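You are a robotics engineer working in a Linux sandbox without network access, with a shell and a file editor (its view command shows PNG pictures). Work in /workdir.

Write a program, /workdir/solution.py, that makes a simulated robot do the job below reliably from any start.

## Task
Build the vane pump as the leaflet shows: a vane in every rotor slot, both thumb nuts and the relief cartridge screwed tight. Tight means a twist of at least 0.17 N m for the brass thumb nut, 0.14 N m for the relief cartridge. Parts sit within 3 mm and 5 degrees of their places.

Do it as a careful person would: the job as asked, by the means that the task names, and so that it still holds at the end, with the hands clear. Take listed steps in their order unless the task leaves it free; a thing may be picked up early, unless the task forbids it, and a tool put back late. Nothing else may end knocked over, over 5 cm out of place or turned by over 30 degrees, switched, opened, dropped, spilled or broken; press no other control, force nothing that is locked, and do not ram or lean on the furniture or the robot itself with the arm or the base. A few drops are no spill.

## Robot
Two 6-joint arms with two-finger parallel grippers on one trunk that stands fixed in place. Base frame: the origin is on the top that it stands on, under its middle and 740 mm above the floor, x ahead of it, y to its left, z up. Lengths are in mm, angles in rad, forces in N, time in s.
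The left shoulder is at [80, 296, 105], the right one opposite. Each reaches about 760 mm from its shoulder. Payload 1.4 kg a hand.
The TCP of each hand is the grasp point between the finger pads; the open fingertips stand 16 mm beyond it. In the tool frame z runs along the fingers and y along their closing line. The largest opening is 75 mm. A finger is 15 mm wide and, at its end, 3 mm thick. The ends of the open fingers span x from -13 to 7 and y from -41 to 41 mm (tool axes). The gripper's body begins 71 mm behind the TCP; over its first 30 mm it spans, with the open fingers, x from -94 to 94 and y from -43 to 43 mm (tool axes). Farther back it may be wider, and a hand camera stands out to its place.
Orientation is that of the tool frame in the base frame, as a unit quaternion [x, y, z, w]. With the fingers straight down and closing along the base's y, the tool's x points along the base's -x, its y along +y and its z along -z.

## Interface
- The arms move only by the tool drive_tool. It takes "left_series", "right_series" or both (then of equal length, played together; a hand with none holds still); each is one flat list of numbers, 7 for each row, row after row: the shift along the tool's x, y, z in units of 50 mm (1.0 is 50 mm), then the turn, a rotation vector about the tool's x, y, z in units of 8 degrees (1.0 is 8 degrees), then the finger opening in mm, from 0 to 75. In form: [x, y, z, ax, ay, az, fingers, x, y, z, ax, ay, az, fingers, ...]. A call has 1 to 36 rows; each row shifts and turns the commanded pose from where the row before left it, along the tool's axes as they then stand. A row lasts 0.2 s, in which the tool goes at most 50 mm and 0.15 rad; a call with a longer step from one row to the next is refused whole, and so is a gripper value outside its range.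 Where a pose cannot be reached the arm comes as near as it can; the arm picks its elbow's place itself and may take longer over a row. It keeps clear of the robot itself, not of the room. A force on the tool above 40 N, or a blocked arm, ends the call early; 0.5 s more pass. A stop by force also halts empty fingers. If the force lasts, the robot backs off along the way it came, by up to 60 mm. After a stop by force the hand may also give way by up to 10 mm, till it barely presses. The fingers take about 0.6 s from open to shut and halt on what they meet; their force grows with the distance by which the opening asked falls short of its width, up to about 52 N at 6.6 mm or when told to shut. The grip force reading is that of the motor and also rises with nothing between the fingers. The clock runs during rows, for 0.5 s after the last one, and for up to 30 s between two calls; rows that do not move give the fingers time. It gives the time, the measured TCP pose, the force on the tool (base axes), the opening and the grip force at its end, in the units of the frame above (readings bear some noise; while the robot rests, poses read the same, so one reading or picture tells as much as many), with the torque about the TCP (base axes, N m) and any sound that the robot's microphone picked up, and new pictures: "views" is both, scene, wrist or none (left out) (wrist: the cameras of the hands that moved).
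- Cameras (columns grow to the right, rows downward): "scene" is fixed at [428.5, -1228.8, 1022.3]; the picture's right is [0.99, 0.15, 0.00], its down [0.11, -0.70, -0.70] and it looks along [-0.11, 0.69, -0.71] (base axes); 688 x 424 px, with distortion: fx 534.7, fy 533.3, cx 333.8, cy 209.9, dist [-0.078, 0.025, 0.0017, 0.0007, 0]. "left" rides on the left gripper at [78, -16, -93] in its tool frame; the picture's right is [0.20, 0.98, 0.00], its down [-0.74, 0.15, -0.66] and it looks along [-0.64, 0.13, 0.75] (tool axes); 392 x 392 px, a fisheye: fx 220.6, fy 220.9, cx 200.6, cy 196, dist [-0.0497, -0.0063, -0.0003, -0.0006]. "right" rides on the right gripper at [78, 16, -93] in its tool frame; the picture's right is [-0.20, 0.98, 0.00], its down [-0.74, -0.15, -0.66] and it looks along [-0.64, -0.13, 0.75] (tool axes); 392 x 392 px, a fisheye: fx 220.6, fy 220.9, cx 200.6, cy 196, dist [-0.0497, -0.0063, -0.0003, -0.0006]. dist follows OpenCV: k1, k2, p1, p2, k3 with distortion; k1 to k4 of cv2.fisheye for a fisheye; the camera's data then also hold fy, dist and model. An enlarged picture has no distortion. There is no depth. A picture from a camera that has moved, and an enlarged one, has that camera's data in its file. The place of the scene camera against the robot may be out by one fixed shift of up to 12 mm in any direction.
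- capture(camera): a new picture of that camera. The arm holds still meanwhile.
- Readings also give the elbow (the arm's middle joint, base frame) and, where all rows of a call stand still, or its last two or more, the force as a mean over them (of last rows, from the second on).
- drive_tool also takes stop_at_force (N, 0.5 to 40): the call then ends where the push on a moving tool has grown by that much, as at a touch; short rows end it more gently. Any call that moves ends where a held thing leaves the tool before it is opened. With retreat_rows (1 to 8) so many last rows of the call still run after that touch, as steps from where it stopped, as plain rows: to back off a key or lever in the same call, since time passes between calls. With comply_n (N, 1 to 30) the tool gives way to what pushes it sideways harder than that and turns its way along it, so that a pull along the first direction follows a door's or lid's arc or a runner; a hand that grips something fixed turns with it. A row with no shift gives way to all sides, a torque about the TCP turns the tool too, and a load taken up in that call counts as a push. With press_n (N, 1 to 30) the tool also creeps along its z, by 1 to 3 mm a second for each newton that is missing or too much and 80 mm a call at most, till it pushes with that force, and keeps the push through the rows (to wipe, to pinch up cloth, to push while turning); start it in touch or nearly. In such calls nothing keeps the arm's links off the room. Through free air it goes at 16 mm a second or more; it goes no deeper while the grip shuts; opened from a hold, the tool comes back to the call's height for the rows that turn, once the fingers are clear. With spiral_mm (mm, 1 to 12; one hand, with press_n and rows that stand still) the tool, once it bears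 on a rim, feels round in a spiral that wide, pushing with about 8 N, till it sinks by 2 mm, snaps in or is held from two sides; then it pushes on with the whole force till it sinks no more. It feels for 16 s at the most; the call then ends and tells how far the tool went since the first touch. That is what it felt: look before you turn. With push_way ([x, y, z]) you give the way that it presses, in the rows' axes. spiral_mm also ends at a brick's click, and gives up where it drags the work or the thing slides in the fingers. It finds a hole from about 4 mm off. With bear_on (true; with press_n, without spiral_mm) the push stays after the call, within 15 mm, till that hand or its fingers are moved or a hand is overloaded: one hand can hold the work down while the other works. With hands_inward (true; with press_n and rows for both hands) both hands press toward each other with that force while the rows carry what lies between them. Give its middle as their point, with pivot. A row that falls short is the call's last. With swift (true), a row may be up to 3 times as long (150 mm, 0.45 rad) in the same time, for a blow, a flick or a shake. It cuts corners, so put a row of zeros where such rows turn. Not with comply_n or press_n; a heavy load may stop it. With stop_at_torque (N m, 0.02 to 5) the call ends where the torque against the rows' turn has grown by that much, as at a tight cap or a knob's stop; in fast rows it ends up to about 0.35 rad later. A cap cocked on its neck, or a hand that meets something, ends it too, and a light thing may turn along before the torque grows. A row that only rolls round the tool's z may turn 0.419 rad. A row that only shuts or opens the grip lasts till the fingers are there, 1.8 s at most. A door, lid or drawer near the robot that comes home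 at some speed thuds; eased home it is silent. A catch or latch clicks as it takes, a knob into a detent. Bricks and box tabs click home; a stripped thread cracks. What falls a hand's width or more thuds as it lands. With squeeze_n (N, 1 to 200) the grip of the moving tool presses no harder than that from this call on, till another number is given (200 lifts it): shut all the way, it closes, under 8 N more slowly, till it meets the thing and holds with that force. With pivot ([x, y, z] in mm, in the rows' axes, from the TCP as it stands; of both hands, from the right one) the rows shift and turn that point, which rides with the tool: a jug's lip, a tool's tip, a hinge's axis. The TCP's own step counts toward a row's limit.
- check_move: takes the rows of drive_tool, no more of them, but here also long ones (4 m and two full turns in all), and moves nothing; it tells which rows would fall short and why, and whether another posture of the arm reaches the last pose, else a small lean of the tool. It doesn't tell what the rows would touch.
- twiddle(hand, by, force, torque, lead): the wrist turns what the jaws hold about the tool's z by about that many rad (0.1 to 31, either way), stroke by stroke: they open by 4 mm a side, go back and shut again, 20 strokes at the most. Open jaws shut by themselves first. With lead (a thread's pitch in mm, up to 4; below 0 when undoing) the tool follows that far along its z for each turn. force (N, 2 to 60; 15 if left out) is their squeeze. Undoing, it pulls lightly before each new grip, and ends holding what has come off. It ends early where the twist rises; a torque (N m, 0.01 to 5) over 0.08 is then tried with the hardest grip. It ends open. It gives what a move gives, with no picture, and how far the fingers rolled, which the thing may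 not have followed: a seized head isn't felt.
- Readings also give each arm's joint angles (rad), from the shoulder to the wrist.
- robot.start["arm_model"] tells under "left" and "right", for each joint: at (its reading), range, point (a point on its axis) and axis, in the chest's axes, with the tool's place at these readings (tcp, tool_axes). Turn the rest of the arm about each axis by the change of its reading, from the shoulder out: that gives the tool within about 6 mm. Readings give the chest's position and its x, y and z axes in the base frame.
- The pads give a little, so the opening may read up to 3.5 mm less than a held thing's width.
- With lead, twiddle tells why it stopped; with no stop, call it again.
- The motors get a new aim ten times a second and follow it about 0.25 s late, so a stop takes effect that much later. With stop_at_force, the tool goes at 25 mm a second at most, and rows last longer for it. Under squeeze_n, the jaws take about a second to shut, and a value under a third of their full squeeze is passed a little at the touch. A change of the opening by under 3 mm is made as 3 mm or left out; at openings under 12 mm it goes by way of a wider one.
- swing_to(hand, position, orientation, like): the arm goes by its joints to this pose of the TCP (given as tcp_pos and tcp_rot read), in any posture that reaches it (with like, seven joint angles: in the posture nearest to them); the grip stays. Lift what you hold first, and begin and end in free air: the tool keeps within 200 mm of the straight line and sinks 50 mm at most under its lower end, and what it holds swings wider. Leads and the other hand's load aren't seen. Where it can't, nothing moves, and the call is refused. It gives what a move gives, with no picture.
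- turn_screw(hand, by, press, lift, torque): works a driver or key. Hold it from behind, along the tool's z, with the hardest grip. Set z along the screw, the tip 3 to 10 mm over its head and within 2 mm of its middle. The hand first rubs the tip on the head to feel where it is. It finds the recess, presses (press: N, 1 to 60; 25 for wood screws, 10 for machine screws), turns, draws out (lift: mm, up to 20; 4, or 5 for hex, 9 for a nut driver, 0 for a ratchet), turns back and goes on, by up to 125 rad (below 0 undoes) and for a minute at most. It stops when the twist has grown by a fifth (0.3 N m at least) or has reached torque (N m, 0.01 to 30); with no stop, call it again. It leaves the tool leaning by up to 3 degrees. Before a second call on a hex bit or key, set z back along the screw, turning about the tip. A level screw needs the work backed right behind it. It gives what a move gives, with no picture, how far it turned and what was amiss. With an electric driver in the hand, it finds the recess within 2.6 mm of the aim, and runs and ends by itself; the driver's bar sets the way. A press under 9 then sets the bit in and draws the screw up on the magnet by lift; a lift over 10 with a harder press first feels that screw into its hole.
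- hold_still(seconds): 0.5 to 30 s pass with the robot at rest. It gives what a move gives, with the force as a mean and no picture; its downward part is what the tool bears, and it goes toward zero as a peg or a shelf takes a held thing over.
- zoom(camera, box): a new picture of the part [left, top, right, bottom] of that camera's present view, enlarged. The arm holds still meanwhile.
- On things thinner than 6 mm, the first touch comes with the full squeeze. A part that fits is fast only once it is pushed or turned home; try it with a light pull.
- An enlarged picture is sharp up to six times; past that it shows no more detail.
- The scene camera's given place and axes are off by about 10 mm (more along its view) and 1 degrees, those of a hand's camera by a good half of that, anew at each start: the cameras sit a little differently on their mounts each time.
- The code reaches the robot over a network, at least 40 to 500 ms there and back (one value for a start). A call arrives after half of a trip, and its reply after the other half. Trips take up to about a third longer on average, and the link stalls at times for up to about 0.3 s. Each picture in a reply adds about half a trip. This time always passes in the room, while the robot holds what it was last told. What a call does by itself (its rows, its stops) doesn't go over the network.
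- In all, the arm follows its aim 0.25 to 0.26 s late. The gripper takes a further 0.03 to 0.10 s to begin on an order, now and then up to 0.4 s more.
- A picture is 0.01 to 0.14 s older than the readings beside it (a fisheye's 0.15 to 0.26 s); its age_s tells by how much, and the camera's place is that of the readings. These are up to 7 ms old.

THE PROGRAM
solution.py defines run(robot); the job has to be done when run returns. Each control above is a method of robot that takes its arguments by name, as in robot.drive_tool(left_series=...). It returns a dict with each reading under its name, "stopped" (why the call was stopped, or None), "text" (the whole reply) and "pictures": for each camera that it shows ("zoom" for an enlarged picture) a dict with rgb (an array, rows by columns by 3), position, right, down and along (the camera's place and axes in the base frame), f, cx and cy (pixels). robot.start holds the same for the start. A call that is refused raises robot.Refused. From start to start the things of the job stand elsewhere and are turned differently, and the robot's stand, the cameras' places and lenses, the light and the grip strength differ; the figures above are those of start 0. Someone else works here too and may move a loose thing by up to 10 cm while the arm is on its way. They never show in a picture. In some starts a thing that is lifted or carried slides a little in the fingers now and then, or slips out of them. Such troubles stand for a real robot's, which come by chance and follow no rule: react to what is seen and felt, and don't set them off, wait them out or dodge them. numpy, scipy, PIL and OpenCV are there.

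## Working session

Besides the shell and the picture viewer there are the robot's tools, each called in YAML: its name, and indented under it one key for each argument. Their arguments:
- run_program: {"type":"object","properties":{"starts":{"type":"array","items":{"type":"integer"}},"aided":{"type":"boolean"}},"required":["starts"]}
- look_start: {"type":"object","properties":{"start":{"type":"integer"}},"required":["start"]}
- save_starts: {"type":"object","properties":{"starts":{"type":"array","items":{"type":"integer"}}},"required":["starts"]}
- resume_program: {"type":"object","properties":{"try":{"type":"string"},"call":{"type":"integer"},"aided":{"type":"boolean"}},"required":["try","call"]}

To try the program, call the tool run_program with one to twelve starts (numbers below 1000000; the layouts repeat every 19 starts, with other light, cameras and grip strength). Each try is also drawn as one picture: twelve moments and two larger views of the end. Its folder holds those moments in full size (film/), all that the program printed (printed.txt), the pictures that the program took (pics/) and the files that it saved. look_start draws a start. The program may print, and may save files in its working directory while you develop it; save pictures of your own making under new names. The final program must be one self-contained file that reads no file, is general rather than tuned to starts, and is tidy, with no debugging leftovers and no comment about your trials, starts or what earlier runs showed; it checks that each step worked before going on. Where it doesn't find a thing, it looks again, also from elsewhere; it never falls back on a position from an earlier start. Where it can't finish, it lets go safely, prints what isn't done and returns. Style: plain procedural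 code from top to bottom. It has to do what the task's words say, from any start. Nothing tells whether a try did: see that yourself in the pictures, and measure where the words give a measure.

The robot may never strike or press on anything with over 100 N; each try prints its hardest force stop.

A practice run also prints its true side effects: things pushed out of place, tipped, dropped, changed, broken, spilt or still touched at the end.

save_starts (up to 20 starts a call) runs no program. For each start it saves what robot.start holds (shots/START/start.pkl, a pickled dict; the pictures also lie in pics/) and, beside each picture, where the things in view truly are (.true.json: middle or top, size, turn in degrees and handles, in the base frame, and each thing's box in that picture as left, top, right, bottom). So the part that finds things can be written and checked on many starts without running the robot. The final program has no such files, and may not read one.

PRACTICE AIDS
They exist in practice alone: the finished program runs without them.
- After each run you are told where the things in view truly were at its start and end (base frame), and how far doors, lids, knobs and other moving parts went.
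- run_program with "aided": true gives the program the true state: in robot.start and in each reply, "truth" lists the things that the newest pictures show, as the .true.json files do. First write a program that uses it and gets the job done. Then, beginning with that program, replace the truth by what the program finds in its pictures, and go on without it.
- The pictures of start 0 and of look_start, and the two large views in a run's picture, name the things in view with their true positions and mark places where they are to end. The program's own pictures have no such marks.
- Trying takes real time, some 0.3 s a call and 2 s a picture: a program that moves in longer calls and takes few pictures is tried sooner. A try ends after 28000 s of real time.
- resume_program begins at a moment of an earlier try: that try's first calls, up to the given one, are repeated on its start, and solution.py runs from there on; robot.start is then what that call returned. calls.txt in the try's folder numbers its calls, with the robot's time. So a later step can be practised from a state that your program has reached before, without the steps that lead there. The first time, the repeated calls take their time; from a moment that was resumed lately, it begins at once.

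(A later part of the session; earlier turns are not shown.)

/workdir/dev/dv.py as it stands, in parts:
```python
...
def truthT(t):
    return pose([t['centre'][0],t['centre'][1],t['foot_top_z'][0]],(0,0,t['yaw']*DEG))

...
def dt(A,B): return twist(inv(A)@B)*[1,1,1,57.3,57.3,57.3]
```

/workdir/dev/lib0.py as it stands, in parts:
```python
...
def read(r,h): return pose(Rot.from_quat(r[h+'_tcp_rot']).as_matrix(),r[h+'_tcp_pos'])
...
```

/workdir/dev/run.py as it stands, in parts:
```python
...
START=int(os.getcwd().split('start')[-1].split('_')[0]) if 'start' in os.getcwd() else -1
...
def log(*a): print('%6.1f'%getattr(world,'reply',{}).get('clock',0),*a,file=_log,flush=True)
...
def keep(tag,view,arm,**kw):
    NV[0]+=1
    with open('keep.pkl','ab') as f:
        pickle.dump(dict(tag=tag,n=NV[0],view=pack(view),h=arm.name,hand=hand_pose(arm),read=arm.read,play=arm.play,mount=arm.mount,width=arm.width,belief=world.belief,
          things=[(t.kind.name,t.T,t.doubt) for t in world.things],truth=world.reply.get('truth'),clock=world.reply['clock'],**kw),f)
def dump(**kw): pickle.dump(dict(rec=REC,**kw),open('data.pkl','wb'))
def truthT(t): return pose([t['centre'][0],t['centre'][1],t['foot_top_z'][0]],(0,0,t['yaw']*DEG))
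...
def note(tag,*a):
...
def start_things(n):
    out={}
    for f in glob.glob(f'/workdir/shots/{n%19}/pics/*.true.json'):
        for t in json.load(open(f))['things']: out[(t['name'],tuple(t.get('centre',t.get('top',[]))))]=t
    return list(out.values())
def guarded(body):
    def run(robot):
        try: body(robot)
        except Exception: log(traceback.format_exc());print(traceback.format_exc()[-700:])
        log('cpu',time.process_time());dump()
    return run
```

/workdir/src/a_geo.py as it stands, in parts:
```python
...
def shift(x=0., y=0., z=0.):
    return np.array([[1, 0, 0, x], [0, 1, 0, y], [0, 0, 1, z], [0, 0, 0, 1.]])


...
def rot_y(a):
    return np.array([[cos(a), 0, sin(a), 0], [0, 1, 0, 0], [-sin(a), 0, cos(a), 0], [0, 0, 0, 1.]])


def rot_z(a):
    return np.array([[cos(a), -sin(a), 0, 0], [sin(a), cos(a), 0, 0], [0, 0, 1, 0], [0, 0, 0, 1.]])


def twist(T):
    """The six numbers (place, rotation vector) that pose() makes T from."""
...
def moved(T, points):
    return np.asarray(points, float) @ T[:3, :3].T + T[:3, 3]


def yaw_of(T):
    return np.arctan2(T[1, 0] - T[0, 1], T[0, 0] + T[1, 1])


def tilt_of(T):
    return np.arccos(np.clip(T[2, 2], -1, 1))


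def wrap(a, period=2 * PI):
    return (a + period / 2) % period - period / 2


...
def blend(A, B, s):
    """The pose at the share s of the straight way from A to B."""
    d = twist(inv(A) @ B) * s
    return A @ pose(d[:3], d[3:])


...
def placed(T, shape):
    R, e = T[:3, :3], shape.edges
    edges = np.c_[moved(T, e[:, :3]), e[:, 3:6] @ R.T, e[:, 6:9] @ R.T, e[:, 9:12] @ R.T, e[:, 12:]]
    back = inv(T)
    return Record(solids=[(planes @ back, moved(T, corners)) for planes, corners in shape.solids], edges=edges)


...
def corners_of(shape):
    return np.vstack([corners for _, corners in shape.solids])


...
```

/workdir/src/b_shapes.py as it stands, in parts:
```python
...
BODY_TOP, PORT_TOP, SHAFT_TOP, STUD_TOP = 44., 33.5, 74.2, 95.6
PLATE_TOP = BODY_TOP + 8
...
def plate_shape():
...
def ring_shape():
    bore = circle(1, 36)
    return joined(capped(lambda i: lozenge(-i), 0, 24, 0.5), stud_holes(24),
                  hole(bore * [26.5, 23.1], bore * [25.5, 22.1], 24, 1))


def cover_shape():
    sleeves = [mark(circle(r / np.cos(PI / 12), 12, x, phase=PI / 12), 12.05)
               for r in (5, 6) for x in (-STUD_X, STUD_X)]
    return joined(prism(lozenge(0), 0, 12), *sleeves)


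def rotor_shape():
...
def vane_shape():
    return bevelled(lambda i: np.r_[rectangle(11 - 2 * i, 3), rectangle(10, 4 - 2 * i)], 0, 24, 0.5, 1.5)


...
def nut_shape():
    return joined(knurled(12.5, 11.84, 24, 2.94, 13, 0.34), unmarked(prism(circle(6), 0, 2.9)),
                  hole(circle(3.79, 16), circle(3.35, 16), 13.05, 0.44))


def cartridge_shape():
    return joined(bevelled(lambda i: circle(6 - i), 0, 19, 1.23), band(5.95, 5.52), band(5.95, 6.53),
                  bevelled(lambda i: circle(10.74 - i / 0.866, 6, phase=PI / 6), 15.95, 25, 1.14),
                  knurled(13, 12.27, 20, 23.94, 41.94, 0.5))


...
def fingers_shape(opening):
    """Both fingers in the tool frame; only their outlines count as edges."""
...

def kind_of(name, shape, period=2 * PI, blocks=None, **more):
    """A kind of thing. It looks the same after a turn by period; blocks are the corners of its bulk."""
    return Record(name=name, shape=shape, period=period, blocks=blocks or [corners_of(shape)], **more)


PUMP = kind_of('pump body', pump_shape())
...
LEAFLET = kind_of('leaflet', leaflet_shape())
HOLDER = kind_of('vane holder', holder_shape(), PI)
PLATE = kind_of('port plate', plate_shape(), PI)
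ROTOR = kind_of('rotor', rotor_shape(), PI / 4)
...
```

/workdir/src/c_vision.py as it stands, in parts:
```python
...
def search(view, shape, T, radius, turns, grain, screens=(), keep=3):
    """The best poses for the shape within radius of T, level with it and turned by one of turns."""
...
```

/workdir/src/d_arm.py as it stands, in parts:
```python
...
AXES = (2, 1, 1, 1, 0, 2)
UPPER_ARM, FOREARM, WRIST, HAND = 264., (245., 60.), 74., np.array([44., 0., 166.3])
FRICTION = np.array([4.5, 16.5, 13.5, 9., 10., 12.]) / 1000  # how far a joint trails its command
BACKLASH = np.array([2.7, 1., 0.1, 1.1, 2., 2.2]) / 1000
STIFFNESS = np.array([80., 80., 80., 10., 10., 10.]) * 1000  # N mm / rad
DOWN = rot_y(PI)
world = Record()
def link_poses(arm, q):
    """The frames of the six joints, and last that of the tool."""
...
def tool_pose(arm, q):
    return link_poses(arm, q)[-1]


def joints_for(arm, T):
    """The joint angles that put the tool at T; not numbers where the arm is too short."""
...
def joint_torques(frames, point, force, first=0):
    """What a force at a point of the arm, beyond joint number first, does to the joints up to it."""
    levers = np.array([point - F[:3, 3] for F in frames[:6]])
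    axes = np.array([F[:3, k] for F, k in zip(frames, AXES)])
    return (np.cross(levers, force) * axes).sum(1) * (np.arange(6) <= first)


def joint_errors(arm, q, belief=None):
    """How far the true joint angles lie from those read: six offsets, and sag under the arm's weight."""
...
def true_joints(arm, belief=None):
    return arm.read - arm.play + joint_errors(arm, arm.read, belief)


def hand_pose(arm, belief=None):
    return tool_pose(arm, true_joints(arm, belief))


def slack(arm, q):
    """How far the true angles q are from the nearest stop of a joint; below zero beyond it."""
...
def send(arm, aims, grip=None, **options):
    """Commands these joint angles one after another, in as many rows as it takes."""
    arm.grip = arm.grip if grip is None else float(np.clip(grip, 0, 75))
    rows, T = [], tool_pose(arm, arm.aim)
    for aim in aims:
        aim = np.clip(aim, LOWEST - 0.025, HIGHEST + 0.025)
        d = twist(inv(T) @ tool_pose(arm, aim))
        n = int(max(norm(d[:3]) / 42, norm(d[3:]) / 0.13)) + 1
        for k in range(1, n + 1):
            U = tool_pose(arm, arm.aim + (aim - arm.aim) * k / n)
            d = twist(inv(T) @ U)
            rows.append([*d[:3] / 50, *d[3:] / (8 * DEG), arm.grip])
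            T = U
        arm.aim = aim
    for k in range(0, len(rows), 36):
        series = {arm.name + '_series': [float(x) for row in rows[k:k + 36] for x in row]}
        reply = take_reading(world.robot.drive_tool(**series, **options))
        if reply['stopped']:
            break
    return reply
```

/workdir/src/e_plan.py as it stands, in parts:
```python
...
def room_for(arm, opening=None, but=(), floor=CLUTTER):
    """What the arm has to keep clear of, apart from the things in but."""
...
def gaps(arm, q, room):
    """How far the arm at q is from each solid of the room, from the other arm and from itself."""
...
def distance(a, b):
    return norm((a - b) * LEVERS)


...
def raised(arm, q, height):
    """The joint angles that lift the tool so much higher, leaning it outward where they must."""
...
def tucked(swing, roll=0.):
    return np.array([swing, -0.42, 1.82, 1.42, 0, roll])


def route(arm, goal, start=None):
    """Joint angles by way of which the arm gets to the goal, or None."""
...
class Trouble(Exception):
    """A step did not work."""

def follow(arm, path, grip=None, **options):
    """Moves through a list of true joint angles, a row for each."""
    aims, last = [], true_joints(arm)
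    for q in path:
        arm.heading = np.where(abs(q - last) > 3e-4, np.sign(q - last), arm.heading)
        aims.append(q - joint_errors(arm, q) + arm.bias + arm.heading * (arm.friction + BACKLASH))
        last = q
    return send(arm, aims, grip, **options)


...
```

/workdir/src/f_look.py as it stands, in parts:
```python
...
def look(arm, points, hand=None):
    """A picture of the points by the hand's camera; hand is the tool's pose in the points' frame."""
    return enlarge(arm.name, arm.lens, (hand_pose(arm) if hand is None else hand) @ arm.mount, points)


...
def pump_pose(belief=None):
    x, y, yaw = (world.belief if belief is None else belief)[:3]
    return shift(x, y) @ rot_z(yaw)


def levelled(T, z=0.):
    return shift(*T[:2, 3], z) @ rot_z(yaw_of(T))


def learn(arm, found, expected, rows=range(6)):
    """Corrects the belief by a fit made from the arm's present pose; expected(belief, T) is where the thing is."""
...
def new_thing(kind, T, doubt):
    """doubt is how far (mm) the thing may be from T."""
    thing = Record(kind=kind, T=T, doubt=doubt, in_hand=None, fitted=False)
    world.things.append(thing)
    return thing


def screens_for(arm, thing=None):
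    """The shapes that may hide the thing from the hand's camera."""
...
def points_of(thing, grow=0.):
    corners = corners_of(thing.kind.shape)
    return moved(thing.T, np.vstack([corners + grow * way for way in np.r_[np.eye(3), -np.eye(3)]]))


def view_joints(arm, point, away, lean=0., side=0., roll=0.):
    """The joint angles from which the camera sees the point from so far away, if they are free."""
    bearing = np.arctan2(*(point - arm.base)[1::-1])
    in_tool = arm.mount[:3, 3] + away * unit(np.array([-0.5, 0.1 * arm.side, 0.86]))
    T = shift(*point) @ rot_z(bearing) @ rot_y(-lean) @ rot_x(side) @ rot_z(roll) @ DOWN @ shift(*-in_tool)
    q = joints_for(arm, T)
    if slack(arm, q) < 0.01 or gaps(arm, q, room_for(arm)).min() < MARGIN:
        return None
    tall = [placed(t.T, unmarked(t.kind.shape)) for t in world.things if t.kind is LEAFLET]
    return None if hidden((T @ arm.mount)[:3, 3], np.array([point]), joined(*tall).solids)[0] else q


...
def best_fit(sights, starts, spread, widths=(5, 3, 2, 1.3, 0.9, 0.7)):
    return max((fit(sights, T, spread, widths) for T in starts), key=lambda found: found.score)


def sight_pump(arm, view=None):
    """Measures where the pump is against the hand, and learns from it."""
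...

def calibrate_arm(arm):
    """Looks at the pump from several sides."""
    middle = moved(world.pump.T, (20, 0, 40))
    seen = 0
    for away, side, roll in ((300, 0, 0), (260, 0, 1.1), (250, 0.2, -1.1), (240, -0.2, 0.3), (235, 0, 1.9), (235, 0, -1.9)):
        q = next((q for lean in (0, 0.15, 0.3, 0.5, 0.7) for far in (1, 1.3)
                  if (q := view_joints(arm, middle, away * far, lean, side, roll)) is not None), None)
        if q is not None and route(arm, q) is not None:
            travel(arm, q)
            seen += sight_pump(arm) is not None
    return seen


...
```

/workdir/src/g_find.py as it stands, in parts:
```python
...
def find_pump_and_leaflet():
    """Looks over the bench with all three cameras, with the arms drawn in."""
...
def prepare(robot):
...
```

View /workdir/v/a.png

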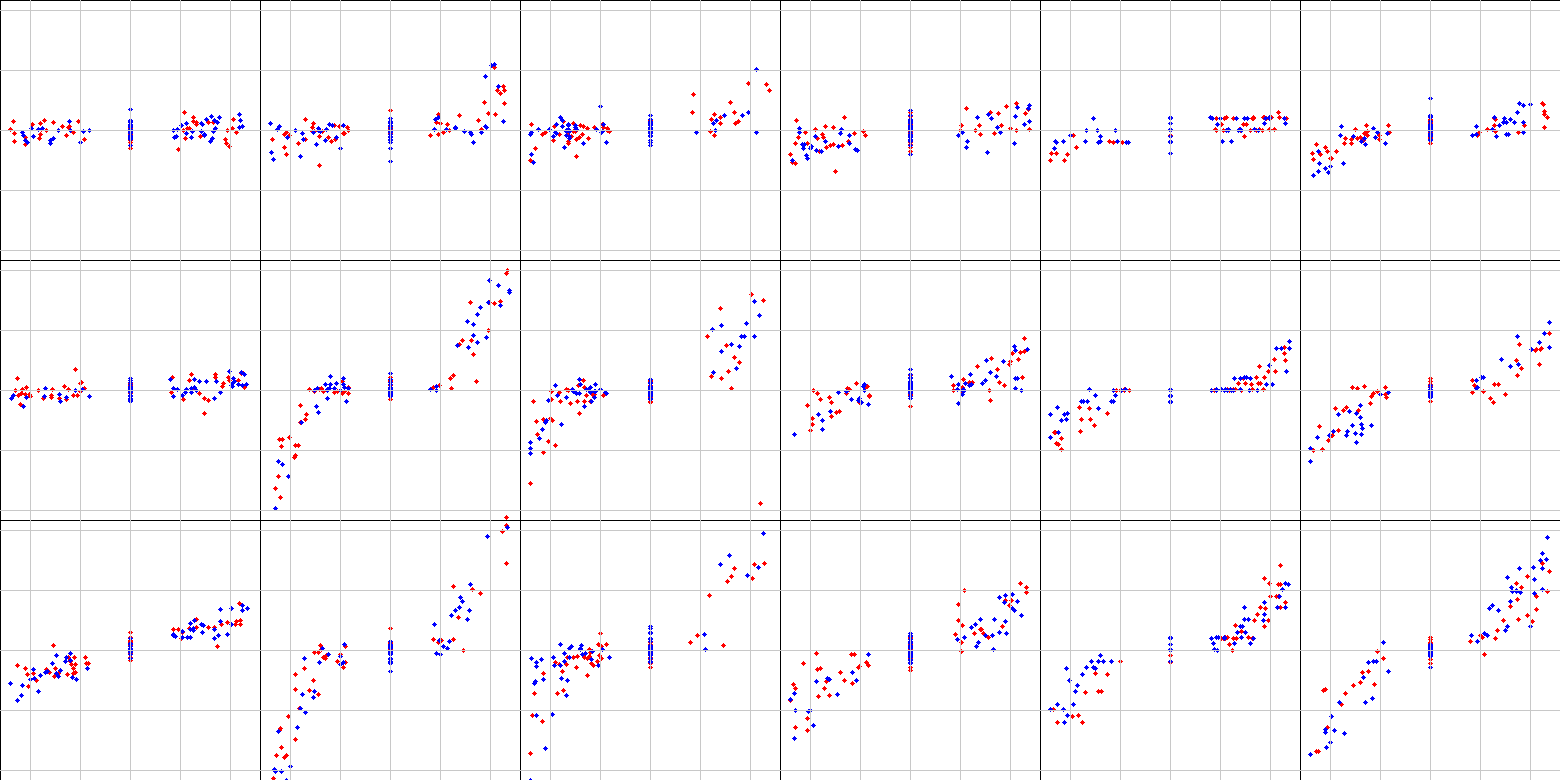

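```bash
cd /workdir; python - <<'E'
s=open('src/e_plan.py').read()
a=s.index('def follow');
s=s[:a]+'''def load_droop(arm, q):
    """How far the weight of the held thing pulls the joints from their command."""
    if arm.held is None:
        return 0
    frames = link_poses(arm, q)
    return joint_torques(frames, frames[6][:3, 3], -arm.held.kind.weight * UP, 5) / STIFFNESS


def follow(arm, path, grip=None, **options):
    """Moves through a list of true joint angles, a row for each."""
    aims, last = [], true_joints(arm)
    for q in path:
        arm.heading = np.where(abs(q - last) > 3e-4, np.sign(q - last), arm.heading)
        lead = arm.bias + arm.heading * (arm.friction + BACKLASH)
        aims.append(q - joint_errors(arm, q) - load_droop(arm, q) + lead)
        last = q
    return send(arm, aims, grip, **options)


def travel(arm, goal, grip=None):
    """Moves through free air to the true joint angles goal, and learns how the joints trail."""
    way = route(arm, goal)
    if way is None:
        raise Trouble('the %s arm finds no free way' % arm.name)
    path, last_leg = [true_joints(arm)], np.zeros(6)
    for q in way:
        last_leg = q - path[-1]
        n = int(max(distance(path[-1], q) / 42, abs(last_leg).max() / 0.12)) + 2
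        path += [path[-1] + last_leg * sin(PI / 2 * (k + 1) / (n + 1)) ** 2 / sin(PI / 2 * n / (n + 1)) ** 2
                 for k in range(n)]
    if follow(arm, path[1:] + [goal], grip)['stopped']:
        raise Trouble('the %s arm was stopped on its way' % arm.name)
    short = (goal - true_joints(arm)).clip(-0.012, 0.012) * (abs(last_leg) > 0.04)
    arm.bias = arm.bias + 0.12 * short
    arm.friction = (arm.friction + 0.06 * short * arm.heading).clip(0.6 * FRICTION, 1.5 * FRICTION)


def line(arm, T, step=10., grip=None, start=None, **options):
    """Moves the tool straight to T, by so many mm a row."""
    start = hand_pose(arm) if start is None else start
    d = twist(inv(start) @ T)
    n = int(max(norm(d[:3]), 80 * norm(d[3:])) / step) + 1
    path = [joints_for(arm, blend(start, T, k / n)) for k in range(1, n + 1)]
    if np.isnan(path).any():
        raise Trouble('a place is beyond the reach of the %s arm' % arm.name)
    return follow(arm, path + path[-1:], grip, **options)


def nudge(arm, step, boost=0., rows=2):
    """Moves some joints by small true angles and leaves the others slack."""
    heading = np.sign(step)
    arm.heading = np.where(heading, heading, arm.heading)
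    lead = heading * (arm.friction * (1 + boost) + BACKLASH) - arm.play * abs(heading)
    rest = arm.read + arm.bias - load_droop(arm, arm.read)
    return send(arm, [rest + lead + step * min(k + 1, rows - 1) / (rows - 1) for k in range(rows)])


JOINT_SETS = [np.flatnonzero(used) for used in product((0, 1), repeat=6) if 0 < sum(used) < 6]


def settle(arm, goal, point, tolerance, tries=8):
    """Nudges the joints till a point of the tool is where it would be at the true angles goal.

    tolerance is how far it may be off sideways and in height (mm), in tilt and in turn (rad).
    Returns the miss that is left, in tolerances.
    """
    frames = link_poses(arm, goal)
    axes = np.array([F[:3, k] for F, k in zip(frames, AXES)])
    levers = moved(frames[6], point) - [F[:3, 3] for F in frames[:6]]
    J = np.r_[np.cross(axes, levers).T, axes.T] / np.repeat(tolerance, (2, 1, 2, 1))[:, None]
    boost = np.zeros(6)
    for _ in range(tries):
        before = true_joints(arm)
        miss = J @ (goal - before)
        if norm(miss) < 1:
            break
        plans = [(joints, np.linalg.lstsq(J[:, joints], miss, rcond=None)[0]) for joints in JOINT_SETS]
        joints, angles = min(plans, key=lambda p: norm(J[:, p[0]] @ p[1] - miss) ** 2 + norm(J[:, p[0]] * 0.0012) ** 2
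                             + (p[1] @ p[1]) * 300)
        step = np.zeros(6)
        step[joints] = angles
        nudge(arm, step, boost * (np.sign(step) == arm.heading))
        boost = np.where((true_joints(arm) - before) * step < 0.3 * step ** 2, boost + 0.2, 0)
    return norm(J @ (goal - true_joints(arm)))


def set_grip(arm, opening):
    return send(arm, [arm.aim], opening)
'''
open('src/e_plan.py','w').write(s)
s=open('src/d_arm.py').read()
s=s.replace("[float(x) for row in rows[k:k + 36] for x in row]","[round(float(x), 7) for row in rows[k:k + 36] for x in row]")
s=s.replace("FRICTION = np.array([4.5, 16.5, 13.5, 9., 10., 12.]) / 1000","FRICTION = np.array([5.5, 15.5, 12.5, 8.5, 9.5, 10.5]) / 1000")
open('src/d_arm.py','w').write(s)
s=open('src/b_shapes.py').read()
a=s.index("PLATE = kind_of")
s=s[:a]+'''# A part weighs weight (N). It is gripped with the fingertips tip above its underside, closing along
# its y turned by one of turns, where it is width wide.
FLANKS = np.array([0, 11.25, -11.25, 22.5, -22.5, 180, 191.25, 168.75, 202.5, 157.5]) * DEG
PLATE = kind_of('port plate', plate_shape(), PI, weight=2.4, tip=2., turns=FLANKS, width=60)
ROTOR = kind_of('rotor', rotor_shape(), PI / 4, weight=1.8, tip=8., turns=(np.arange(8) + 0.5) * PI / 4, width=42)
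RING = kind_of('cam ring', ring_shape(), PI, weight=3.7, tip=7., turns=FLANKS, width=60)
VANE = kind_of('vane', vane_shape(), PI, weight=0., tip=15., turns=(0, PI), width=4)
COVER = kind_of('cover', cover_shape(), PI, weight=0.6, tip=3., turns=FLANKS, width=60)
NUT = kind_of('thumb nut', nut_shape(), PI / 12, weight=0.4, tip=3.5, turns=np.arange(24) * PI / 12, width=25)
CARTRIDGE = kind_of('relief cartridge', cartridge_shape(), PI / 3, weight=0.8, tip=27., turns=np.arange(20) * PI / 10, width=26)
'''
open('src/b_shapes.py','w').write(s)
s=open('src/f_look.py').read()
s=s.replace("for t in world.things if t.kind is LEAFLET]","for t in world.things\n            if t.kind is LEAFLET or t.kind is PUMP and norm(point[:2] - t.T[:2, 3]) > 60]")
a=s.index('def calibrate_arm')
s=s[:a]+'''def sight_thing(arm, thing, radius=10., turn=0.1):
    """Measures a thing that stands level on the table or in its holder. Tells whether it is there."""
    kind, T = thing.kind, levelled(thing.T, thing.rest)
    view = look(arm, points_of(thing, radius))
    screens = screens_for(arm, thing)
    grain = max(0.3, 1.5 * norm(view.T[:3, 3] - T[:3, 3]) / view.f)
    turn_step = 2 * grain / norm(corners_of(kind.shape)[:, :2], axis=1).max()
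    turns = np.arange(-int(min(turn, kind.period / 2) / turn_step), int(min(turn, kind.period / 2) / turn_step) + 1) * turn_step
    starts = [U for _, U in search(view, kind.shape, T, radius, turns, grain, screens)]
    found = best_fit([(view, kind.shape, screens)], starts, (3, 3, 2.5, 0.012, 0.012, 0.1), (7, 5, 3, 2, 1.3, 0.9, 0.7))
    note(kind.name, arm, view, found, thing.T)
    if found.score < 0.22:
        return False
    learn(arm, found, lambda belief, T: levelled(T, thing.rest), (2, 3, 4))
    thing.T, thing.doubt = found.T, 0.
    return True


def sight_held(arm):
    """Measures how the held thing sits in the fingers. Tells whether it is there."""
    thing, pads = arm.held, hand_pose(arm) @ shift(0, 0, 12)
    thing.T = hand_pose(arm) @ thing.in_hand
    view = look(arm, points_of(thing, 5))
    sights = [(view, placed(inv(pads) @ thing.T, thing.kind.shape), [placed(hand_pose(arm), fingers_shape(arm.width))])]
    spread = (1.5, 0.5, 1.5, 0.015, 0.06, 0.03)
    found = best_fit(sights, [pads @ shift(x, 0, z) for x, z in ((0, 0), (1.5, 1.5), (-1.5, -1.5))], spread, (10, 7, 5, 3, 2, 1.3, 0.9, 0.7))
    T = found.T @ inv(pads) @ thing.T
    note('held ' + thing.kind.name, arm, view, Record(T=T, score=found.score, length=found.length), thing.T)
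    if found.score < 0.15:
        return False
    thing.T, thing.in_hand = T, inv(hand_pose(arm)) @ T
    return True


'''+s[a:]
s=s.replace("thing = Record(kind=kind, T=T, doubt=doubt, in_hand=None, fitted=False)","thing = Record(kind=kind, T=T, doubt=doubt, rest=T[2, 3], in_hand=None, fitted=False)")
open('src/f_look.py','w').write(s)
E
cat > src/h_hand.py <<'E'


# ---------------------------------------------------------------- taking hold and letting go
# A grasp is the tool's pose in the frame of the thing.

HOVER = 45.


def opening_for(kind, spare):
    return min(75., max(13., kind.width + 2 * spare))


def grasps_of(kind, tilts):
    """Grasps, each with a price for being tilted or off the thing's middle line."""
    for turn, tilt in product(kind.turns, tilts):
        G = shift(0, 0, kind.tip + 5.7 * abs(sin(tilt))) @ rot_z(turn) @ DOWN @ rot_y(tilt) @ shift(0, 0, -16)
        yield G, 4 * abs(tilt) + 0.3 * (tilt != 0) + (abs(wrap(turn, PI)) if kind.period == PI else 0)


def strain(arm, poses):
    """A price for the postures that these tool poses call for; None if one is out of reach."""
    price = 0
    for T in poses:
        q = joints_for(arm, T)
        spare = slack(arm, q)
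        if spare < 0.012:
            return None
        price = max(price, 0.1 * abs(q[5]) + 3 * max(0, 0.06 - spare) + max(0, 0.7 - q[2]))
    return price


def is_clear(arm, poses, room, least):
    """Whether the arm clears the table at these tool poses, and all else by least."""
    for T in poses:
        gap = gaps(arm, joints_for(arm, T), room)
        if gap[0] < 0.3 or gap[1:].min() < least:
            return False
    return True


def pick_poses(T):
    return [T, T @ shift(0, 0, -15), T @ shift(0, 0, -HOVER), shift(0, 0, 12) @ T]


def plan_carry(arm, thing, seats, rise, tilts=(0,)):
    """The best grasp by which the arm can take the thing and lower it from rise onto one of seats."""
    options = []
    for G, price in grasps_of(thing.kind, tilts):
        take = strain(arm, pick_poses(thing.T @ G))
        for seat in seats if take is not None else ():
            put = strain(arm, [seat @ G, shift(0, 0, rise) @ seat @ G])
            if put is not None:
                options.append((price + take + put, G, seat))
    holders = [t for t in world.things if t.kind is HOLDER and thing.kind is VANE]
    at_pick = room_for(arm, opening_for(thing.kind, 7), [thing] + holders, 0)
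    at_seat = room_for(arm, opening_for(thing.kind, 4), [thing], 0)
    for _, G, seat in sorted(options, key=lambda option: option[0]):
        lowered = [shift(0, 0, h) @ seat @ G for h in np.linspace(thing.kind.drop, rise, 4)]
        if is_clear(arm, pick_poses(thing.T @ G), at_pick, 3) and is_clear(arm, lowered, at_seat, 0.5):
            return G, seat
    return None


def pick(arm, thing, G):
    """Takes the thing by the grasp G and lifts it. Tells whether it was where it was thought to be."""
    kind = thing.kind
    travel(arm, joints_for(arm, thing.T @ G @ shift(0, 0, -HOVER)), opening_for(kind, 7))
    if not sight_thing(arm, thing, 8 + thing.doubt):
        return False
    T = thing.T @ G
    line(arm, T @ shift(0, 0, -22), 12)
    line(arm, shift(0, 0, 1.5) @ T, 7, start=T @ shift(0, 0, -22))
    if not sight_thing(arm, thing, 4, 0.04):
        return False
    T = thing.T @ G
    miss = settle(arm, joints_for(arm, T), (0, 0, 14), (1.3, 0.9, 0.025, 0.025))
    set_grip(arm, 0)
    in_hand = inv(hand_pose(arm)) @ thing.T
    note('picked', kind.name, 'miss %.1f' % miss, twist(in_hand @ G), 'width', arm.width, world.reply[arm.name + '_gripper_force'])
    thing.in_hand = shift(0, -in_hand[1, 3]) @ in_hand
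    arm.held = thing
    line(arm, shift(0, 0, 14) @ T, 5)
    line(arm, shift(0, 0, 8) @ T @ shift(0, 0, -HOVER), 15)
    return True


def let_go(arm, rise):
    """Opens the fingers a little and draws them up and away."""
    thing = arm.held
    thing.T = hand_pose(arm) @ thing.in_hand
    arm.held = None
    send(arm, [arm.read + arm.bias])
    set_grip(arm, opening_for(thing.kind, 4))
    line(arm, tool_pose(arm, raised(arm, true_joints(arm), rise)), 8)


def height_over(arm, seat):
    return (hand_pose(arm) @ arm.held.in_hand)[2, 3] - seat[2, 3]


def dip(arm, depth):
    """Lowers the tool by the shoulder alone, which leaves it in line."""
    reach = norm((hand_pose(arm) - shift(*arm.base))[:2, 3]) - 20
    return nudge(arm, np.array([0, depth / reach, 0, 0, 0, 0]), rows=4)


def line_up(arm, seat, height, gap, tolerance):
    """Brings the held thing to where a dip by gap leaves it so high over its seat."""
    T = shift(0, 0, height) @ seat @ inv(arm.held.in_hand)
    q = joints_for(arm, T)
    q[1] -= gap / (norm(T[:2, 3] - arm.base[:2]) - 20)
    if distance(q, true_joints(arm)) > 9:
        line(arm, tool_pose(arm, q), 5)
    return settle(arm, q, arm.held.in_hand[:3, 3], tolerance)


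def insert(arm, place, entry, depth, tolerance):
    """Lowers the held thing from above entry to depth over the seat that place() measures."""
    for attempt in range(4):
        seat = place()
        for _ in range(2):
            miss = line_up(arm, seat, entry, 4, tolerance)
            before, seat = seat, place()
            note('lined', 'miss %.1f' % miss, twist(inv(seat) @ hand_pose(arm) @ arm.held.in_hand), 'moved', twist(inv(before) @ seat))
            if norm((seat - before)[:2, 3]) < tolerance[0]:
                break
        dip(arm, height_over(arm, seat) - entry + 6)
        note('dipped', twist(inv(seat) @ hand_pose(arm) @ arm.held.in_hand), 'entry', entry, world.reply[arm.name + '_contact_force'])
        if height_over(arm, seat) < entry - 2.5:
            tool = inv(arm.held.in_hand)
            line(arm, shift(0, 0, depth) @ seat @ tool, 5, start=shift(0, 0, height_over(arm, seat)) @ seat @ tool)
            note('lowered', twist(inv(seat) @ hand_pose(arm) @ arm.held.in_hand), 'depth', depth, world.reply[arm.name + '_contact_force'])
            return True
        line(arm, shift(0, 0, entry + 8) @ seat @ inv(arm.held.in_hand), 5)
        sight_held(arm)
    return False
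E
python - <<'E'
s=open('/workdir/src/b_shapes.py').read()
s=s.replace("def kind_of(name, shape, period=2 * PI, blocks=None, **more):","def kind_of(name, shape, period=2 * PI, blocks=None, drop=0., **more):").replace("blocks=blocks or [corners_of(shape)], **more","blocks=blocks or [corners_of(shape)], drop=drop, **more").replace("turns=(0, PI), width=4","turns=(0, PI), width=4, drop=11.")
open('/workdir/src/b_shapes.py','w').write(s)
E
cat > solution.py <<'E'
exec(open('/workdir/dev/run.py').read())
def from_truth():
    names={'plate':PLATE,'rotor':ROTOR,'cam ring':RING,'pump vane':VANE,'vane holder':HOLDER,'cover':COVER,'nut':NUT}
    for t in start_things(START):
        for key,kind in names.items():
            if key in t['name']: new_thing(kind,truthT(t),12)
def part(kind): return [t for t in world.things if t.kind is kind and not t.fitted]
def pump_seat(arm,S):
    def place():
        T=sight_pump(arm)
        return (pump_pose() if T is None else T)@S
    return place
def fit_part(arm,thing,seats,entry,tol,depth=-1.5):
    plan=plan_carry(arm,thing,[pump_pose()@S for S in seats],entry+12,np.array([0,10,-10,20,-20,30,-30,38,-38])*DEG)
    if plan is None: log('no plan',thing.kind.name);return False
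    G,seat=plan;S=inv(pump_pose())@seat
    log('plan',thing.kind.name,'tilt',180-tilt_of(G)/DEG,joints_for(arm,thing.T@G),joints_for(arm,seat@G))
    if not pick(arm,thing,G): log('pick failed');return False
    sight_held(arm)
    travel(arm,joints_for(arm,shift(0,0,entry+12)@pump_pose()@S@inv(thing.in_hand)))
    sight_held(arm)
    ok=insert(arm,pump_seat(arm,S),entry,depth,tol)
    log('inserted',ok)
    if not ok: return False
    let_go(arm,25+entry/2);thing.fitted=True;thing.T=pump_pose()@S;thing.rest=S[2,3]
    sight_thing(arm,thing,5)
    log('seated',dt(pump_pose()@S,thing.T))
    return True
def body(robot):
    prepare(robot)
    find_pump_and_leaflet()
    arm=min(world.arms,key=lambda a:norm(a.base-world.pump.T[:3,3]))
    log('calibrated',calibrate_arm(arm),world.belief[:3],world.belief[arm.slots]*1000)
    world.leaflet.doubt=15
    from_truth()
    if not fit_part(arm,part(PLATE)[0],[shift(0,0,BODY_TOP)@rot_z(a) for a in (0,PI)],STUD_TOP-BODY_TOP,(.6,1.8,.02,.014)): return
    rotor=part(ROTOR)[0];y0=yaw_of(rotor.T)
    if not fit_part(arm,rotor,[shift(0,0,PLATE_TOP)@rot_z(a*PI/2) for a in range(4)],SHAFT_TOP-PLATE_TOP,(.6,1.8,.02,.025)): return
    if not fit_part(arm,part(RING)[0],[shift(0,0,PLATE_TOP)@rot_z(a) for a in (0,PI)],STUD_TOP-PLATE_TOP,(.6,1.8,.02,.014)): return
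    for k,vane in enumerate(part(VANE)[:3]):
        if not fit_part(arm,vane,[rot_z(k*PI/4)@shift(15.5,0,PLATE_TOP)@rot_z(a) for a in (0,PI)],24,(.6,1.8,.02,.03),11): return
    travel(arm,tucked(arm.read[0]))
run=guarded(body)
E
python -c "exec(open('/workdir/dev/dv.py').read())"
```

```text
(no output)
```

run_program:
  starts: [7,10,17]
  aided: true

```text
start 7: the program ran to its end; ended at 255 s after 154 calls; force stops 0; side effects: none; picture: runs/013_start7/film.png
truly, at the start (base frame, mm): bronze port plate middle [172.0, -101.0, 4.0], turned -104.0 degrees; cam ring middle [238.0, 18.0, 12.0], turned 137.0 degrees; slotted rotor middle [471.0, -187.0, 12.0], turned -52.0 degrees; pump vane middle [384.0, -363.0, 16.0], turned 19.0 degrees; pump vane middle [397.0, -400.0, 16.0], turned 19.0 degrees; pump vane middle [410.0, -438.0, 16.0], turned 19.0 degrees; pump vane middle [423.0, -476.0, 16.0], turned 19.0 degrees; pump vane middle [421.0, -349.0, 16.0], turned 19.0 degrees; pump vane middle [435.0, -387.0, 16.0], turned 19.0 degrees; pump vane middle [448.0, -425.0, 16.0], turned 19.0 degrees; pump vane middle [461.0, -463.0, 16.0], turned 19.0 degrees; clear pump cover middle [105.0, 134.0, 6.0], turned 30.0 degrees; brass thumb nut middle [544.0, -515.0, 7.0], turned 62.0 degrees; brass thumb nut middle [266.0, -329.0, 7.0], turned -168.0 degrees; relief cartridge middle [669.0, -485.0, 13.0], turned 26.0 degrees; vane holder middle [422.0, -413.0, 6.0], turned -71.0 degrees
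truly, at the end (base frame, mm): bronze port plate middle [322.0, -187.0, 48.0], turned 135.0 degrees; cam ring middle [321.0, -187.0, 64.0], turned 135.0 degrees; slotted rotor middle [321.0, -187.0, 64.0], turned -46.0 degrees; pump vane middle [332.0, -199.0, 64.0], turned -45.0 degrees; pump vane middle [397.0, -401.0, 16.0], turned 19.0 degrees; pump vane middle [410.0, -438.0, 16.0], turned 19.0 degrees; pump vane middle [423.0, -476.0, 16.0], turned 19.0 degrees; pump vane middle [421.0, -350.0, 16.0], turned 19.0 degrees; pump vane middle [435.0, -387.0, 16.0], turned 19.0 degrees; pump vane middle [448.0, -425.0, 16.0], turned 19.0 degrees; pump vane middle [461.0, -463.0, 16.0], turned 19.0 degrees; brass thumb nut middle [544.0, -515.0, 7.0], turned 62.0 degrees; brass thumb nut middle [266.0, -329.0, 7.0], turned -168.0 degrees; relief cartridge middle [669.0, -485.0, 13.0], turned 26.0 degrees; vane holder middle [422.0, -413.0, 6.0], turned -71.0 degrees; leaflet middle [576.0, -40.0, 133.0], turned -36.0 degrees

start 10: the program ran to its end; ended at 196 s after 116 calls; force stops 0; side effects: none; picture: runs/013_start10/film.png
truly, at the start (base frame, mm): bronze port plate middle [75.0, -147.0, 4.0], turned -45.0 degrees; cam ring middle [391.0, 36.0, 12.0], turned 84.0 degrees; slotted rotor middle [215.0, -37.0, 12.0], turned -40.0 degrees; pump vane middle [171.0, -388.0, 16.0], turned 1.0 degrees; pump vane middle [172.0, -428.0, 16.0], turned 1.0 degrees; pump vane middle [173.0, -468.0, 16.0], turned 1.0 degrees; pump vane middle [174.0, -508.0, 16.0], turned 1.0 degrees; pump vane middle [211.0, -387.0, 16.0], turned 1.0 degrees; pump vane middle [212.0, -427.0, 16.0], turned 1.0 degrees; pump vane middle [213.0,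 -467.0, 16.0], turned 1.0 degrees; pump vane middle [214.0, -507.0, 16.0], turned 1.0 degrees; clear pump cover middle [464.0, 144.0, 6.0], turned -6.0 degrees; brass thumb nut middle [400.0, -154.0, 7.0], turned -50.0 degrees; brass thumb nut middle [400.0, -308.0, 7.0], turned 10.0 degrees; relief cartridge middle [468.0, -449.0, 13.0], turned 56.0 degrees; vane holder middle [193.0, -447.0, 6.0], turned -89.0 degrees
truly, at the end (base frame, mm): bronze port plate middle [295.0, -160.0, 48.0], turned -90.0 degrees; cam ring middle [295.0, -160.0, 64.0], turned -91.0 degrees; slotted rotor middle [295.0, -160.0, 64.0], turned -90.0 degrees; pump vane middle [171.0, -388.0, 16.0], turned 1.0 degrees; pump vane middle [172.0, -428.0, 16.0], turned 1.0 degrees; pump vane middle [211.0, -387.0, 16.0], turned 1.0 degrees; pump vane middle [212.0, -427.0, 16.0], turned 1.0 degrees; pump vane middle [213.0, -467.0, 16.0], turned 1.0 degrees; pump vane middle [214.0, -507.0, 16.0], turned 1.0 degrees; clear pump cover middle [464.0, 144.0, 6.0], turned -6.0 degrees; brass thumb nut middle [400.0, -154.0, 7.0], turned -50.0 degrees; brass thumb nut middle [400.0, -308.0, 7.0], turned 10.0 degrees; relief cartridge middle [468.0, -449.0, 13.0], turned 56.0 degrees; leaflet middle [576.0, -187.0, 133.0], turned -98.0 degrees; vane holder middle [193.0, -447.0, 6.0], turned -89.0 degrees; cartridge holder middle [365.0, -525.0, 9.0], turned -90.0 degrees

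start 17: the program ran to its end; ended at 367 s after 201 calls; force stops 0; side effects: none; picture: runs/013_start17/film.png
truly, at the start (base frame, mm): bronze port plate middle [183.0, -57.0, 4.0], turned -71.0 degrees; cam ring middle [72.0, 104.0, 12.0], turned -58.0 degrees; slotted rotor middle [209.0, 57.0, 12.0], turned 159.0 degrees; pump vane middle [266.0, -361.0, 16.0], turned 37.0 degrees; pump vane middle [290.0, -393.0, 16.0], turned 37.0 degrees; pump vane middle [314.0, -425.0, 16.0], turned 37.0 degrees; pump vane middle [338.0, -457.0, 16.0], turned 37.0 degrees; pump vane middle [298.0, -337.0, 16.0], turned 37.0 degrees; pump vane middle [322.0, -369.0, 16.0], turned 37.0 degrees; pump vane middle [346.0, -401.0, 16.0], turned 37.0 degrees; pump vane middle [370.0, -433.0, 16.0], turned 37.0 degrees; clear pump cover middle [381.0, -65.0, 6.0], turned 149.0 degrees; brass thumb nut middle [498.0, -277.0, 7.0], turned 12.0 degrees; brass thumb nut middle [589.0, -304.0, 7.0], turned 47.0 degrees; relief cartridge middle [235.0, -215.0, 13.0], turned -7.0 degrees; vane holder middle [318.0, -397.0, 6.0], turned -53.0 degrees
truly, at the end (base frame, mm): bronze port plate middle [322.0, -187.0, 48.0], turned 136.0 degrees; cam ring middle [72.0, 104.0, 12.0], turned -58.0 degrees; slotted rotor middle [322.0, -188.0, 64.0], turned 135.0 degrees; pump vane middle [266.0, -361.0, 16.0], turned 37.0 degrees; pump vane middle [290.0, -393.0, 16.0], turned 37.0 degrees; pump vane middle [314.0, -425.0, 16.0], turned 37.0 degrees; pump vane middle [338.0, -457.0, 16.0], turned 37.0 degrees; pump vane middle [298.0, -337.0, 16.0], turned 37.0 degrees; pump vane middle [322.0, -369.0, 16.0], turned 37.0 degrees; pump vane middle [346.0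, -401.0, 16.0], turned 37.0 degrees; pump vane middle [370.0, -433.0, 16.0], turned 37.0 degrees; clear pump cover middle [381.0, -65.0, 6.0], turned 149.0 degrees; brass thumb nut middle [498.0, -277.0, 7.0], turned 12.0 degrees; brass thumb nut middle [589.0, -304.0, 7.0], turned 47.0 degrees; relief cartridge middle [235.0, -215.0, 13.0], turned -7.0 degrees; vane holder middle [318.0, -397.0, 6.0], turned -53.0 degrees
```

```bash
cd /workdir; sed -n '9,200p' runs/013_start7/log.txt | sed 's/  */ /g;s/\[ /[/g' | cut -c1-170; for s in 10 17; do echo; tail -12 runs/013_start$s/log.txt | sed 's/  */ /g' | cut -c1-170; done
```

```text
 75.9 calibrated 6 [312.34 -181.98 -0.8 ] [-0.86 -5.89 16.26 29.27 43.59 -11.97 -0.77 -0.63 0.1 ]
 75.9 plan port plate tilt 0.0 [1.1 0.09 2.17 0.88 0. 0.23] [0.3 0.12 1.95 1.07 -0. -1.1 ]
 83.9 #10 port plate r f498 score 0.40 len 2526 [-2.34 -12.78 1.9 -0.55 0.56 -0.66]
 87.9 #11 port plate r f577 score 0.36 len 3402 [1.37 -0.57 0.55 -0.35 -0.32 0.05]
 92.8 picked port plate miss 0.7 [0.7 -0.11 0.44 -0. 0. 0. ] width 59.1 55.1
 95.9 #12 held port plate r f557 score 0.43 len 3219 [-0.27 0.05 -0.14 0.11 0.07 0.15]
 102.7 #13 held port plate r f559 score 0.39 len 3228 [-0.08 -0.01 -0.06 -0.16 0.15 -0.01]
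 102.7 #14 pump r f399 score 0.46 len 2885 [-0.13 0.17 -0.76 -0.02 -0.01 0.13]
 115.2 #15 pump r f393 score 0.45 len 2865 [0.99 -0.18 -1.01 -0.15 -0.21 -0.07]
 115.2 lined miss 0.7 [0.6 0.13 55.75 -0.01 -0. 0. ] moved [-1.38 0.83 -0.23 0. 0. -0.01]
 119.5 #16 pump r f391 score 0.44 len 2919 [0.37 0.26 -0.48 -0. -0.12 -0.06]
 119.5 lined miss 0.9 [-0.74 -0.25 55.44 -0.01 0.01 0.01] moved [-0.04 0.05 0.46 -0. -0. -0. ]
 121.7 dipped [-0.27 0.61 45.65 0.03 -0.01 0.01] entry 51.599999999999994 [-3.7, -1.1, -2.6]
 124.7 lowered [1.21 0.94 -0.03 0. -0. 0. ] depth -1.5 [2.1, -1.5, 3.5]
 124.7 inserted True
 129.3 #17 port plate r f663 score 0.43 len 3019 [-0.19 -0.25 0.25 0.29 -0.11 -0.02]
 129.3 seated [-0.19 -0.24 0.23 0.28 -0.11 -0.02]
 129.3 plan rotor tilt 0.0 [0.27 0.85 1.02 1.27 0. 0. ] [0.42 0.21 1.79 1.14 -0. -0.05]
 134.5 #18 rotor r f858 score 0.44 len 4099 [-8.29 -1.84 5.52 0.49 -0.27 -1.17]
 138.5 #19 rotor r f993 score 0.51 len 5183 [-0.41 -0.6 0.07 0.18 0.09 0.05]
 143.5 picked rotor miss 0.3 [-0.03 -0.03 -0.2 -0. -0. -0. ] width 41.1 55.1
 146.7 #20 held rotor r f981 score 0.44 len 5147 [0.19 0.41 0.97 0.1 -0.11 0.24]
 151.7 #21 held rotor r f978 score 0.46 len 5141 [-0.05 -0.04 0.08 -0.02 0.02 -0.01]
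 151.7 #22 pump r f373 score 0.46 len 4677 [-1.21 -0.49 -0.36 -0.12 0.17 0.12]
 154.6 #23 pump r f362 score 0.46 len 4542 [-0.85 -0.2 0.02 -0.15 0.1 -0.11]
 154.6 lined miss 0.6 [0.1 -0.07 25.77 0.01 -0. 0.01] moved [0.03 -0.02 0.33 -0. -0. -0. ]
 156.9 dipped [-0.25 -1.32 15.93 -0.03 0.01 0.01] entry 22.200000000000003 [-3.2, -1.7, -2.6]
 158.7 lowered [-0.6 -0.19 -0.21 -0.01 0.01 -0. ] depth -1.5 [4.3, 2.0, 5.8]
 158.7 inserted True
 162.9 #24 rotor r f1178 score 0.49 len 5446 [-0.64 -0.17 0.27 -0.07 0.25 -0.2 ]
 162.9 seated [-0.66 -0.16 0.25 -0.07 0.24 -0.2 ]
 162.9 plan cam ring tilt 0.0 [0.94 0.39 1.77 0.98 -0. -1.69] [0.29 0.11 1.91 1.12 -0. -1.08]
 168.4 #25 cam ring r f466 score 0.44 len 2810 [9.52 3.71 3.46 -0.16 -0.69 -0.04]
 172.2 #26 cam ring r f522 score 0.34 len 3330 [-0.19 0.74 -0.47 0.07 0.16 -0.18]
 175.9 picked cam ring miss 0.5 [0.13 -0.28 -0.39 -0.01 0. -0. ] width 59.4 55.2
 179.1 #27 held cam ring r f507 score 0.36 len 3261 [0.37 -0.04 0.38 0.09 -0.16 0.3 ]
 183.3 #28 held cam ring r f506 score 0.36 len 3254 [0.03 0. 0.02 -0.05 -0.07 -0.03]
 183.3 #29 pump r f397 score 0.45 len 2794 [0.02 0.85 -0.88 -0.09 0.05 -0.08]
 191.9 #30 pump r f393 score 0.47 len 2747 [0.53 -0.17 -0.19 -0.07 -0.16 0.22]
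 191.9 lined miss 0.9 [0.13 -0.65 45.94 -0.01 0. -0.01] moved [-0.19 0.96 0.65 -0. 0. 0.01]
 201.0 #31 pump r f394 score 0.47 len 2774 [0.61 0.34 -0.61 -0.07 -0.13 0.12]
 201.0 lined miss 0.7 [-0.38 0.28 47.74 -0.01 0.01 0. ] moved [-1. -0.03 -0.4 -0. -0. -0. ]
 203.2 dipped [0.24 1.33 35.73 0.03 -0.01 0. ] entry 43.599999999999994 [-1.9, -1.2, -4.2]
 205.8 lowered [1.24 0.94 -0.02 0.01 -0. -0.01] depth -1.5 [3.4, -1.0, 2.2]
 205.8 inserted True
 210.5 #32 cam ring r f602 score 0.32 len 3167 [0.07 -0.05 -0.03 0.31 -0.22 -0.37]
 210.5 seated [0.08 -0.05 -0.03 0.3 -0.22 -0.37]
 210.5 plan vane tilt 0.0 [-0.13 0.42 1.68 1.04 0. 0.46] [0.24 0.14 1.84 1.16 -0. -1.03]
 216.6 #33 vane r f1232 score 0.36 len 693 [-8.22 4.15 -0.26 0.02 0.55 -0.73]
 220.3 #34 vane r f1462 score 0.30 len 1271 [-0.33 0.5 -0.22 -0.2 0.06 0.41]
 227.0 picked vane miss 0.5 [0.38 0.63 0.24 0. 0. 0.01] width 2.7 54.6
 230.2 #35 held vane r f1462 score 0.40 len 800 [0.25 -0.08 -0.47 -0.04 -2.29 0.57]
 235.2 #36 held vane r f1462 score 0.26 len 878 [-0.28 0.11 0.38 0.04 -0.04 0.52]
 235.2 #37 pump r f368 score 0.46 len 3204 [0.12 -1.72 -1.74 -0.56 0.11 0.05]
 242.8 #38 pump r f350 score 0.46 len 3215 [-0.15 -0.34 -1.13 -0.2 0.09 0.1 ]
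 242.8 lined miss 0.3 [0.54 -0.56 27.44 0.01 -0. -0. ] moved [-0.41 0.93 0.59 0.01 -0. 0. ]
 247.1 #39 pump r f352 score 0.46 len 3223 [0.4 -0.54 -1.01 -0.24 -0.01 0.15]
 247.1 lined miss 0.6 [-0.23 0.44 27.88 0.01 0. -0.01] moved [0.29 -0.34 0.14 -0. -0. 0. ]
 249.4 dipped [-1.22 -1.08 18.95 -0.02 0.02 -0.01] entry 24 [-2.5, -0.4, 0.0]
 250.8 lowered [-2.18 -0.64 11.21 -0.01 0.01 0. ] depth 11 [3.9, 0.2, 6.3]
 250.8 inserted True
 254.9 #40 vane r f1462 score 0.32 len 514 [-5.66 0.55 9.99 -0.58 -0.24 -0.57]
 254.9 seated [-5.66 0.55 9.99 -0.58 -0.24 -0.57]
 254.9 no plan vane
 254.9 cpu 28.357555233

 182.9 #29 pump r f284 score 0.55 len 3582 [ 0.65 -0.08 -0.23 -0.22 -0.13 -0.15]
 187.1 #30 pump r f272 score 0.55 len 3547 [ 0.52 0.46 -0.12 -0.14 -0.15 -0.08]
 187.1 lined miss 0.9 [-0.27 -0.26 46.87 0. 0.01 0.01] moved [-0.12 0.63 0.11 0. -0. 0. ]
 187.1 #31 pump r f272 score 0.55 len 3535 [ 0.3 0.63 -0.11 -0.1 -0.11 -0.17]
 187.1 lined miss 1.0 [-0.18 -0.43 46.87 0. 0.01 0.01] moved [-0.47 0.14 0.01 0. 0. -0. ]
 189.3 dipped [ 0.53 -1.22 38.07 -0.02 -0.01 0.01] entry 43.599999999999994 [-2.9, -1.9, -5.0]
 191.7 lowered [-0.26 -1.45 0.65 -0.01 -0. -0. ] depth -1.5 [0.7, 0.2, 0.7]
 191.7 inserted True
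 195.5 #32 cam ring r f624 score 0.45 len 3186 [-0.17 -0.73 0.56 -0.13 -0.24 -0.28]
 195.5 seated [-0.17 -0.73 0.53 -0.13 -0.24 -0.28]
 195.5 no plan vane
 195.5 cpu 27.191533938

 295.5 lined miss 195.8 [-129.2 -56.73 151.88 -0.67 -0.07 -0.3 ] moved [ 0.09 0.55 -0.33 0. -0. 0. ]
 298.8 dipped [-290.93 -63.56 157.51 -1.04 -0.18 -0.72] entry 43.599999999999994 [-5.2, -0.7, -3.1]
 313.8 #39 held cam ring r f342 score 0.04 len 3181 [-5.26 -6.05 12.03 -5.31 10.17 2.36]
 313.8 #40 pump r f495 score 0.50 len 4841 [-0.43 0.5 0.4 0.25 0.47 -0.3 ]
 331.4 #41 pump r f507 score 0.49 len 4922 [ 1.04 -0.9 0.04 -0.02 0.22 -0.16]
 331.4 lined miss 200.4 [-128.65 -57.53 153.43 -0.67 -0.06 -0.3 ] moved [-1.3 1.06 -0.3 0. 0. 0. ]
 348.9 #42 pump r f506 score 0.50 len 4884 [ 0.92 -0.09 0.2 0.13 0.13 -0.27]
 348.9 lined miss 195.7 [-129.19 -54.5 148.8 -0.66 -0.06 -0.3 ] moved [-0.21 -0.47 0.14 -0. 0. -0. ]
 352.1 dipped [-290.62 -62.36 153.87 -1.03 -0.17 -0.73] entry 43.599999999999994 [-5.1, -1.1, -3.9]
 367.0 #43 held cam ring r f342 score 0.03 len 3305 [ 0.18 -3.97 13.16 -4.56 9.3 3.29]
 367.0 inserted False
 367.0 cpu 32.534711744
```

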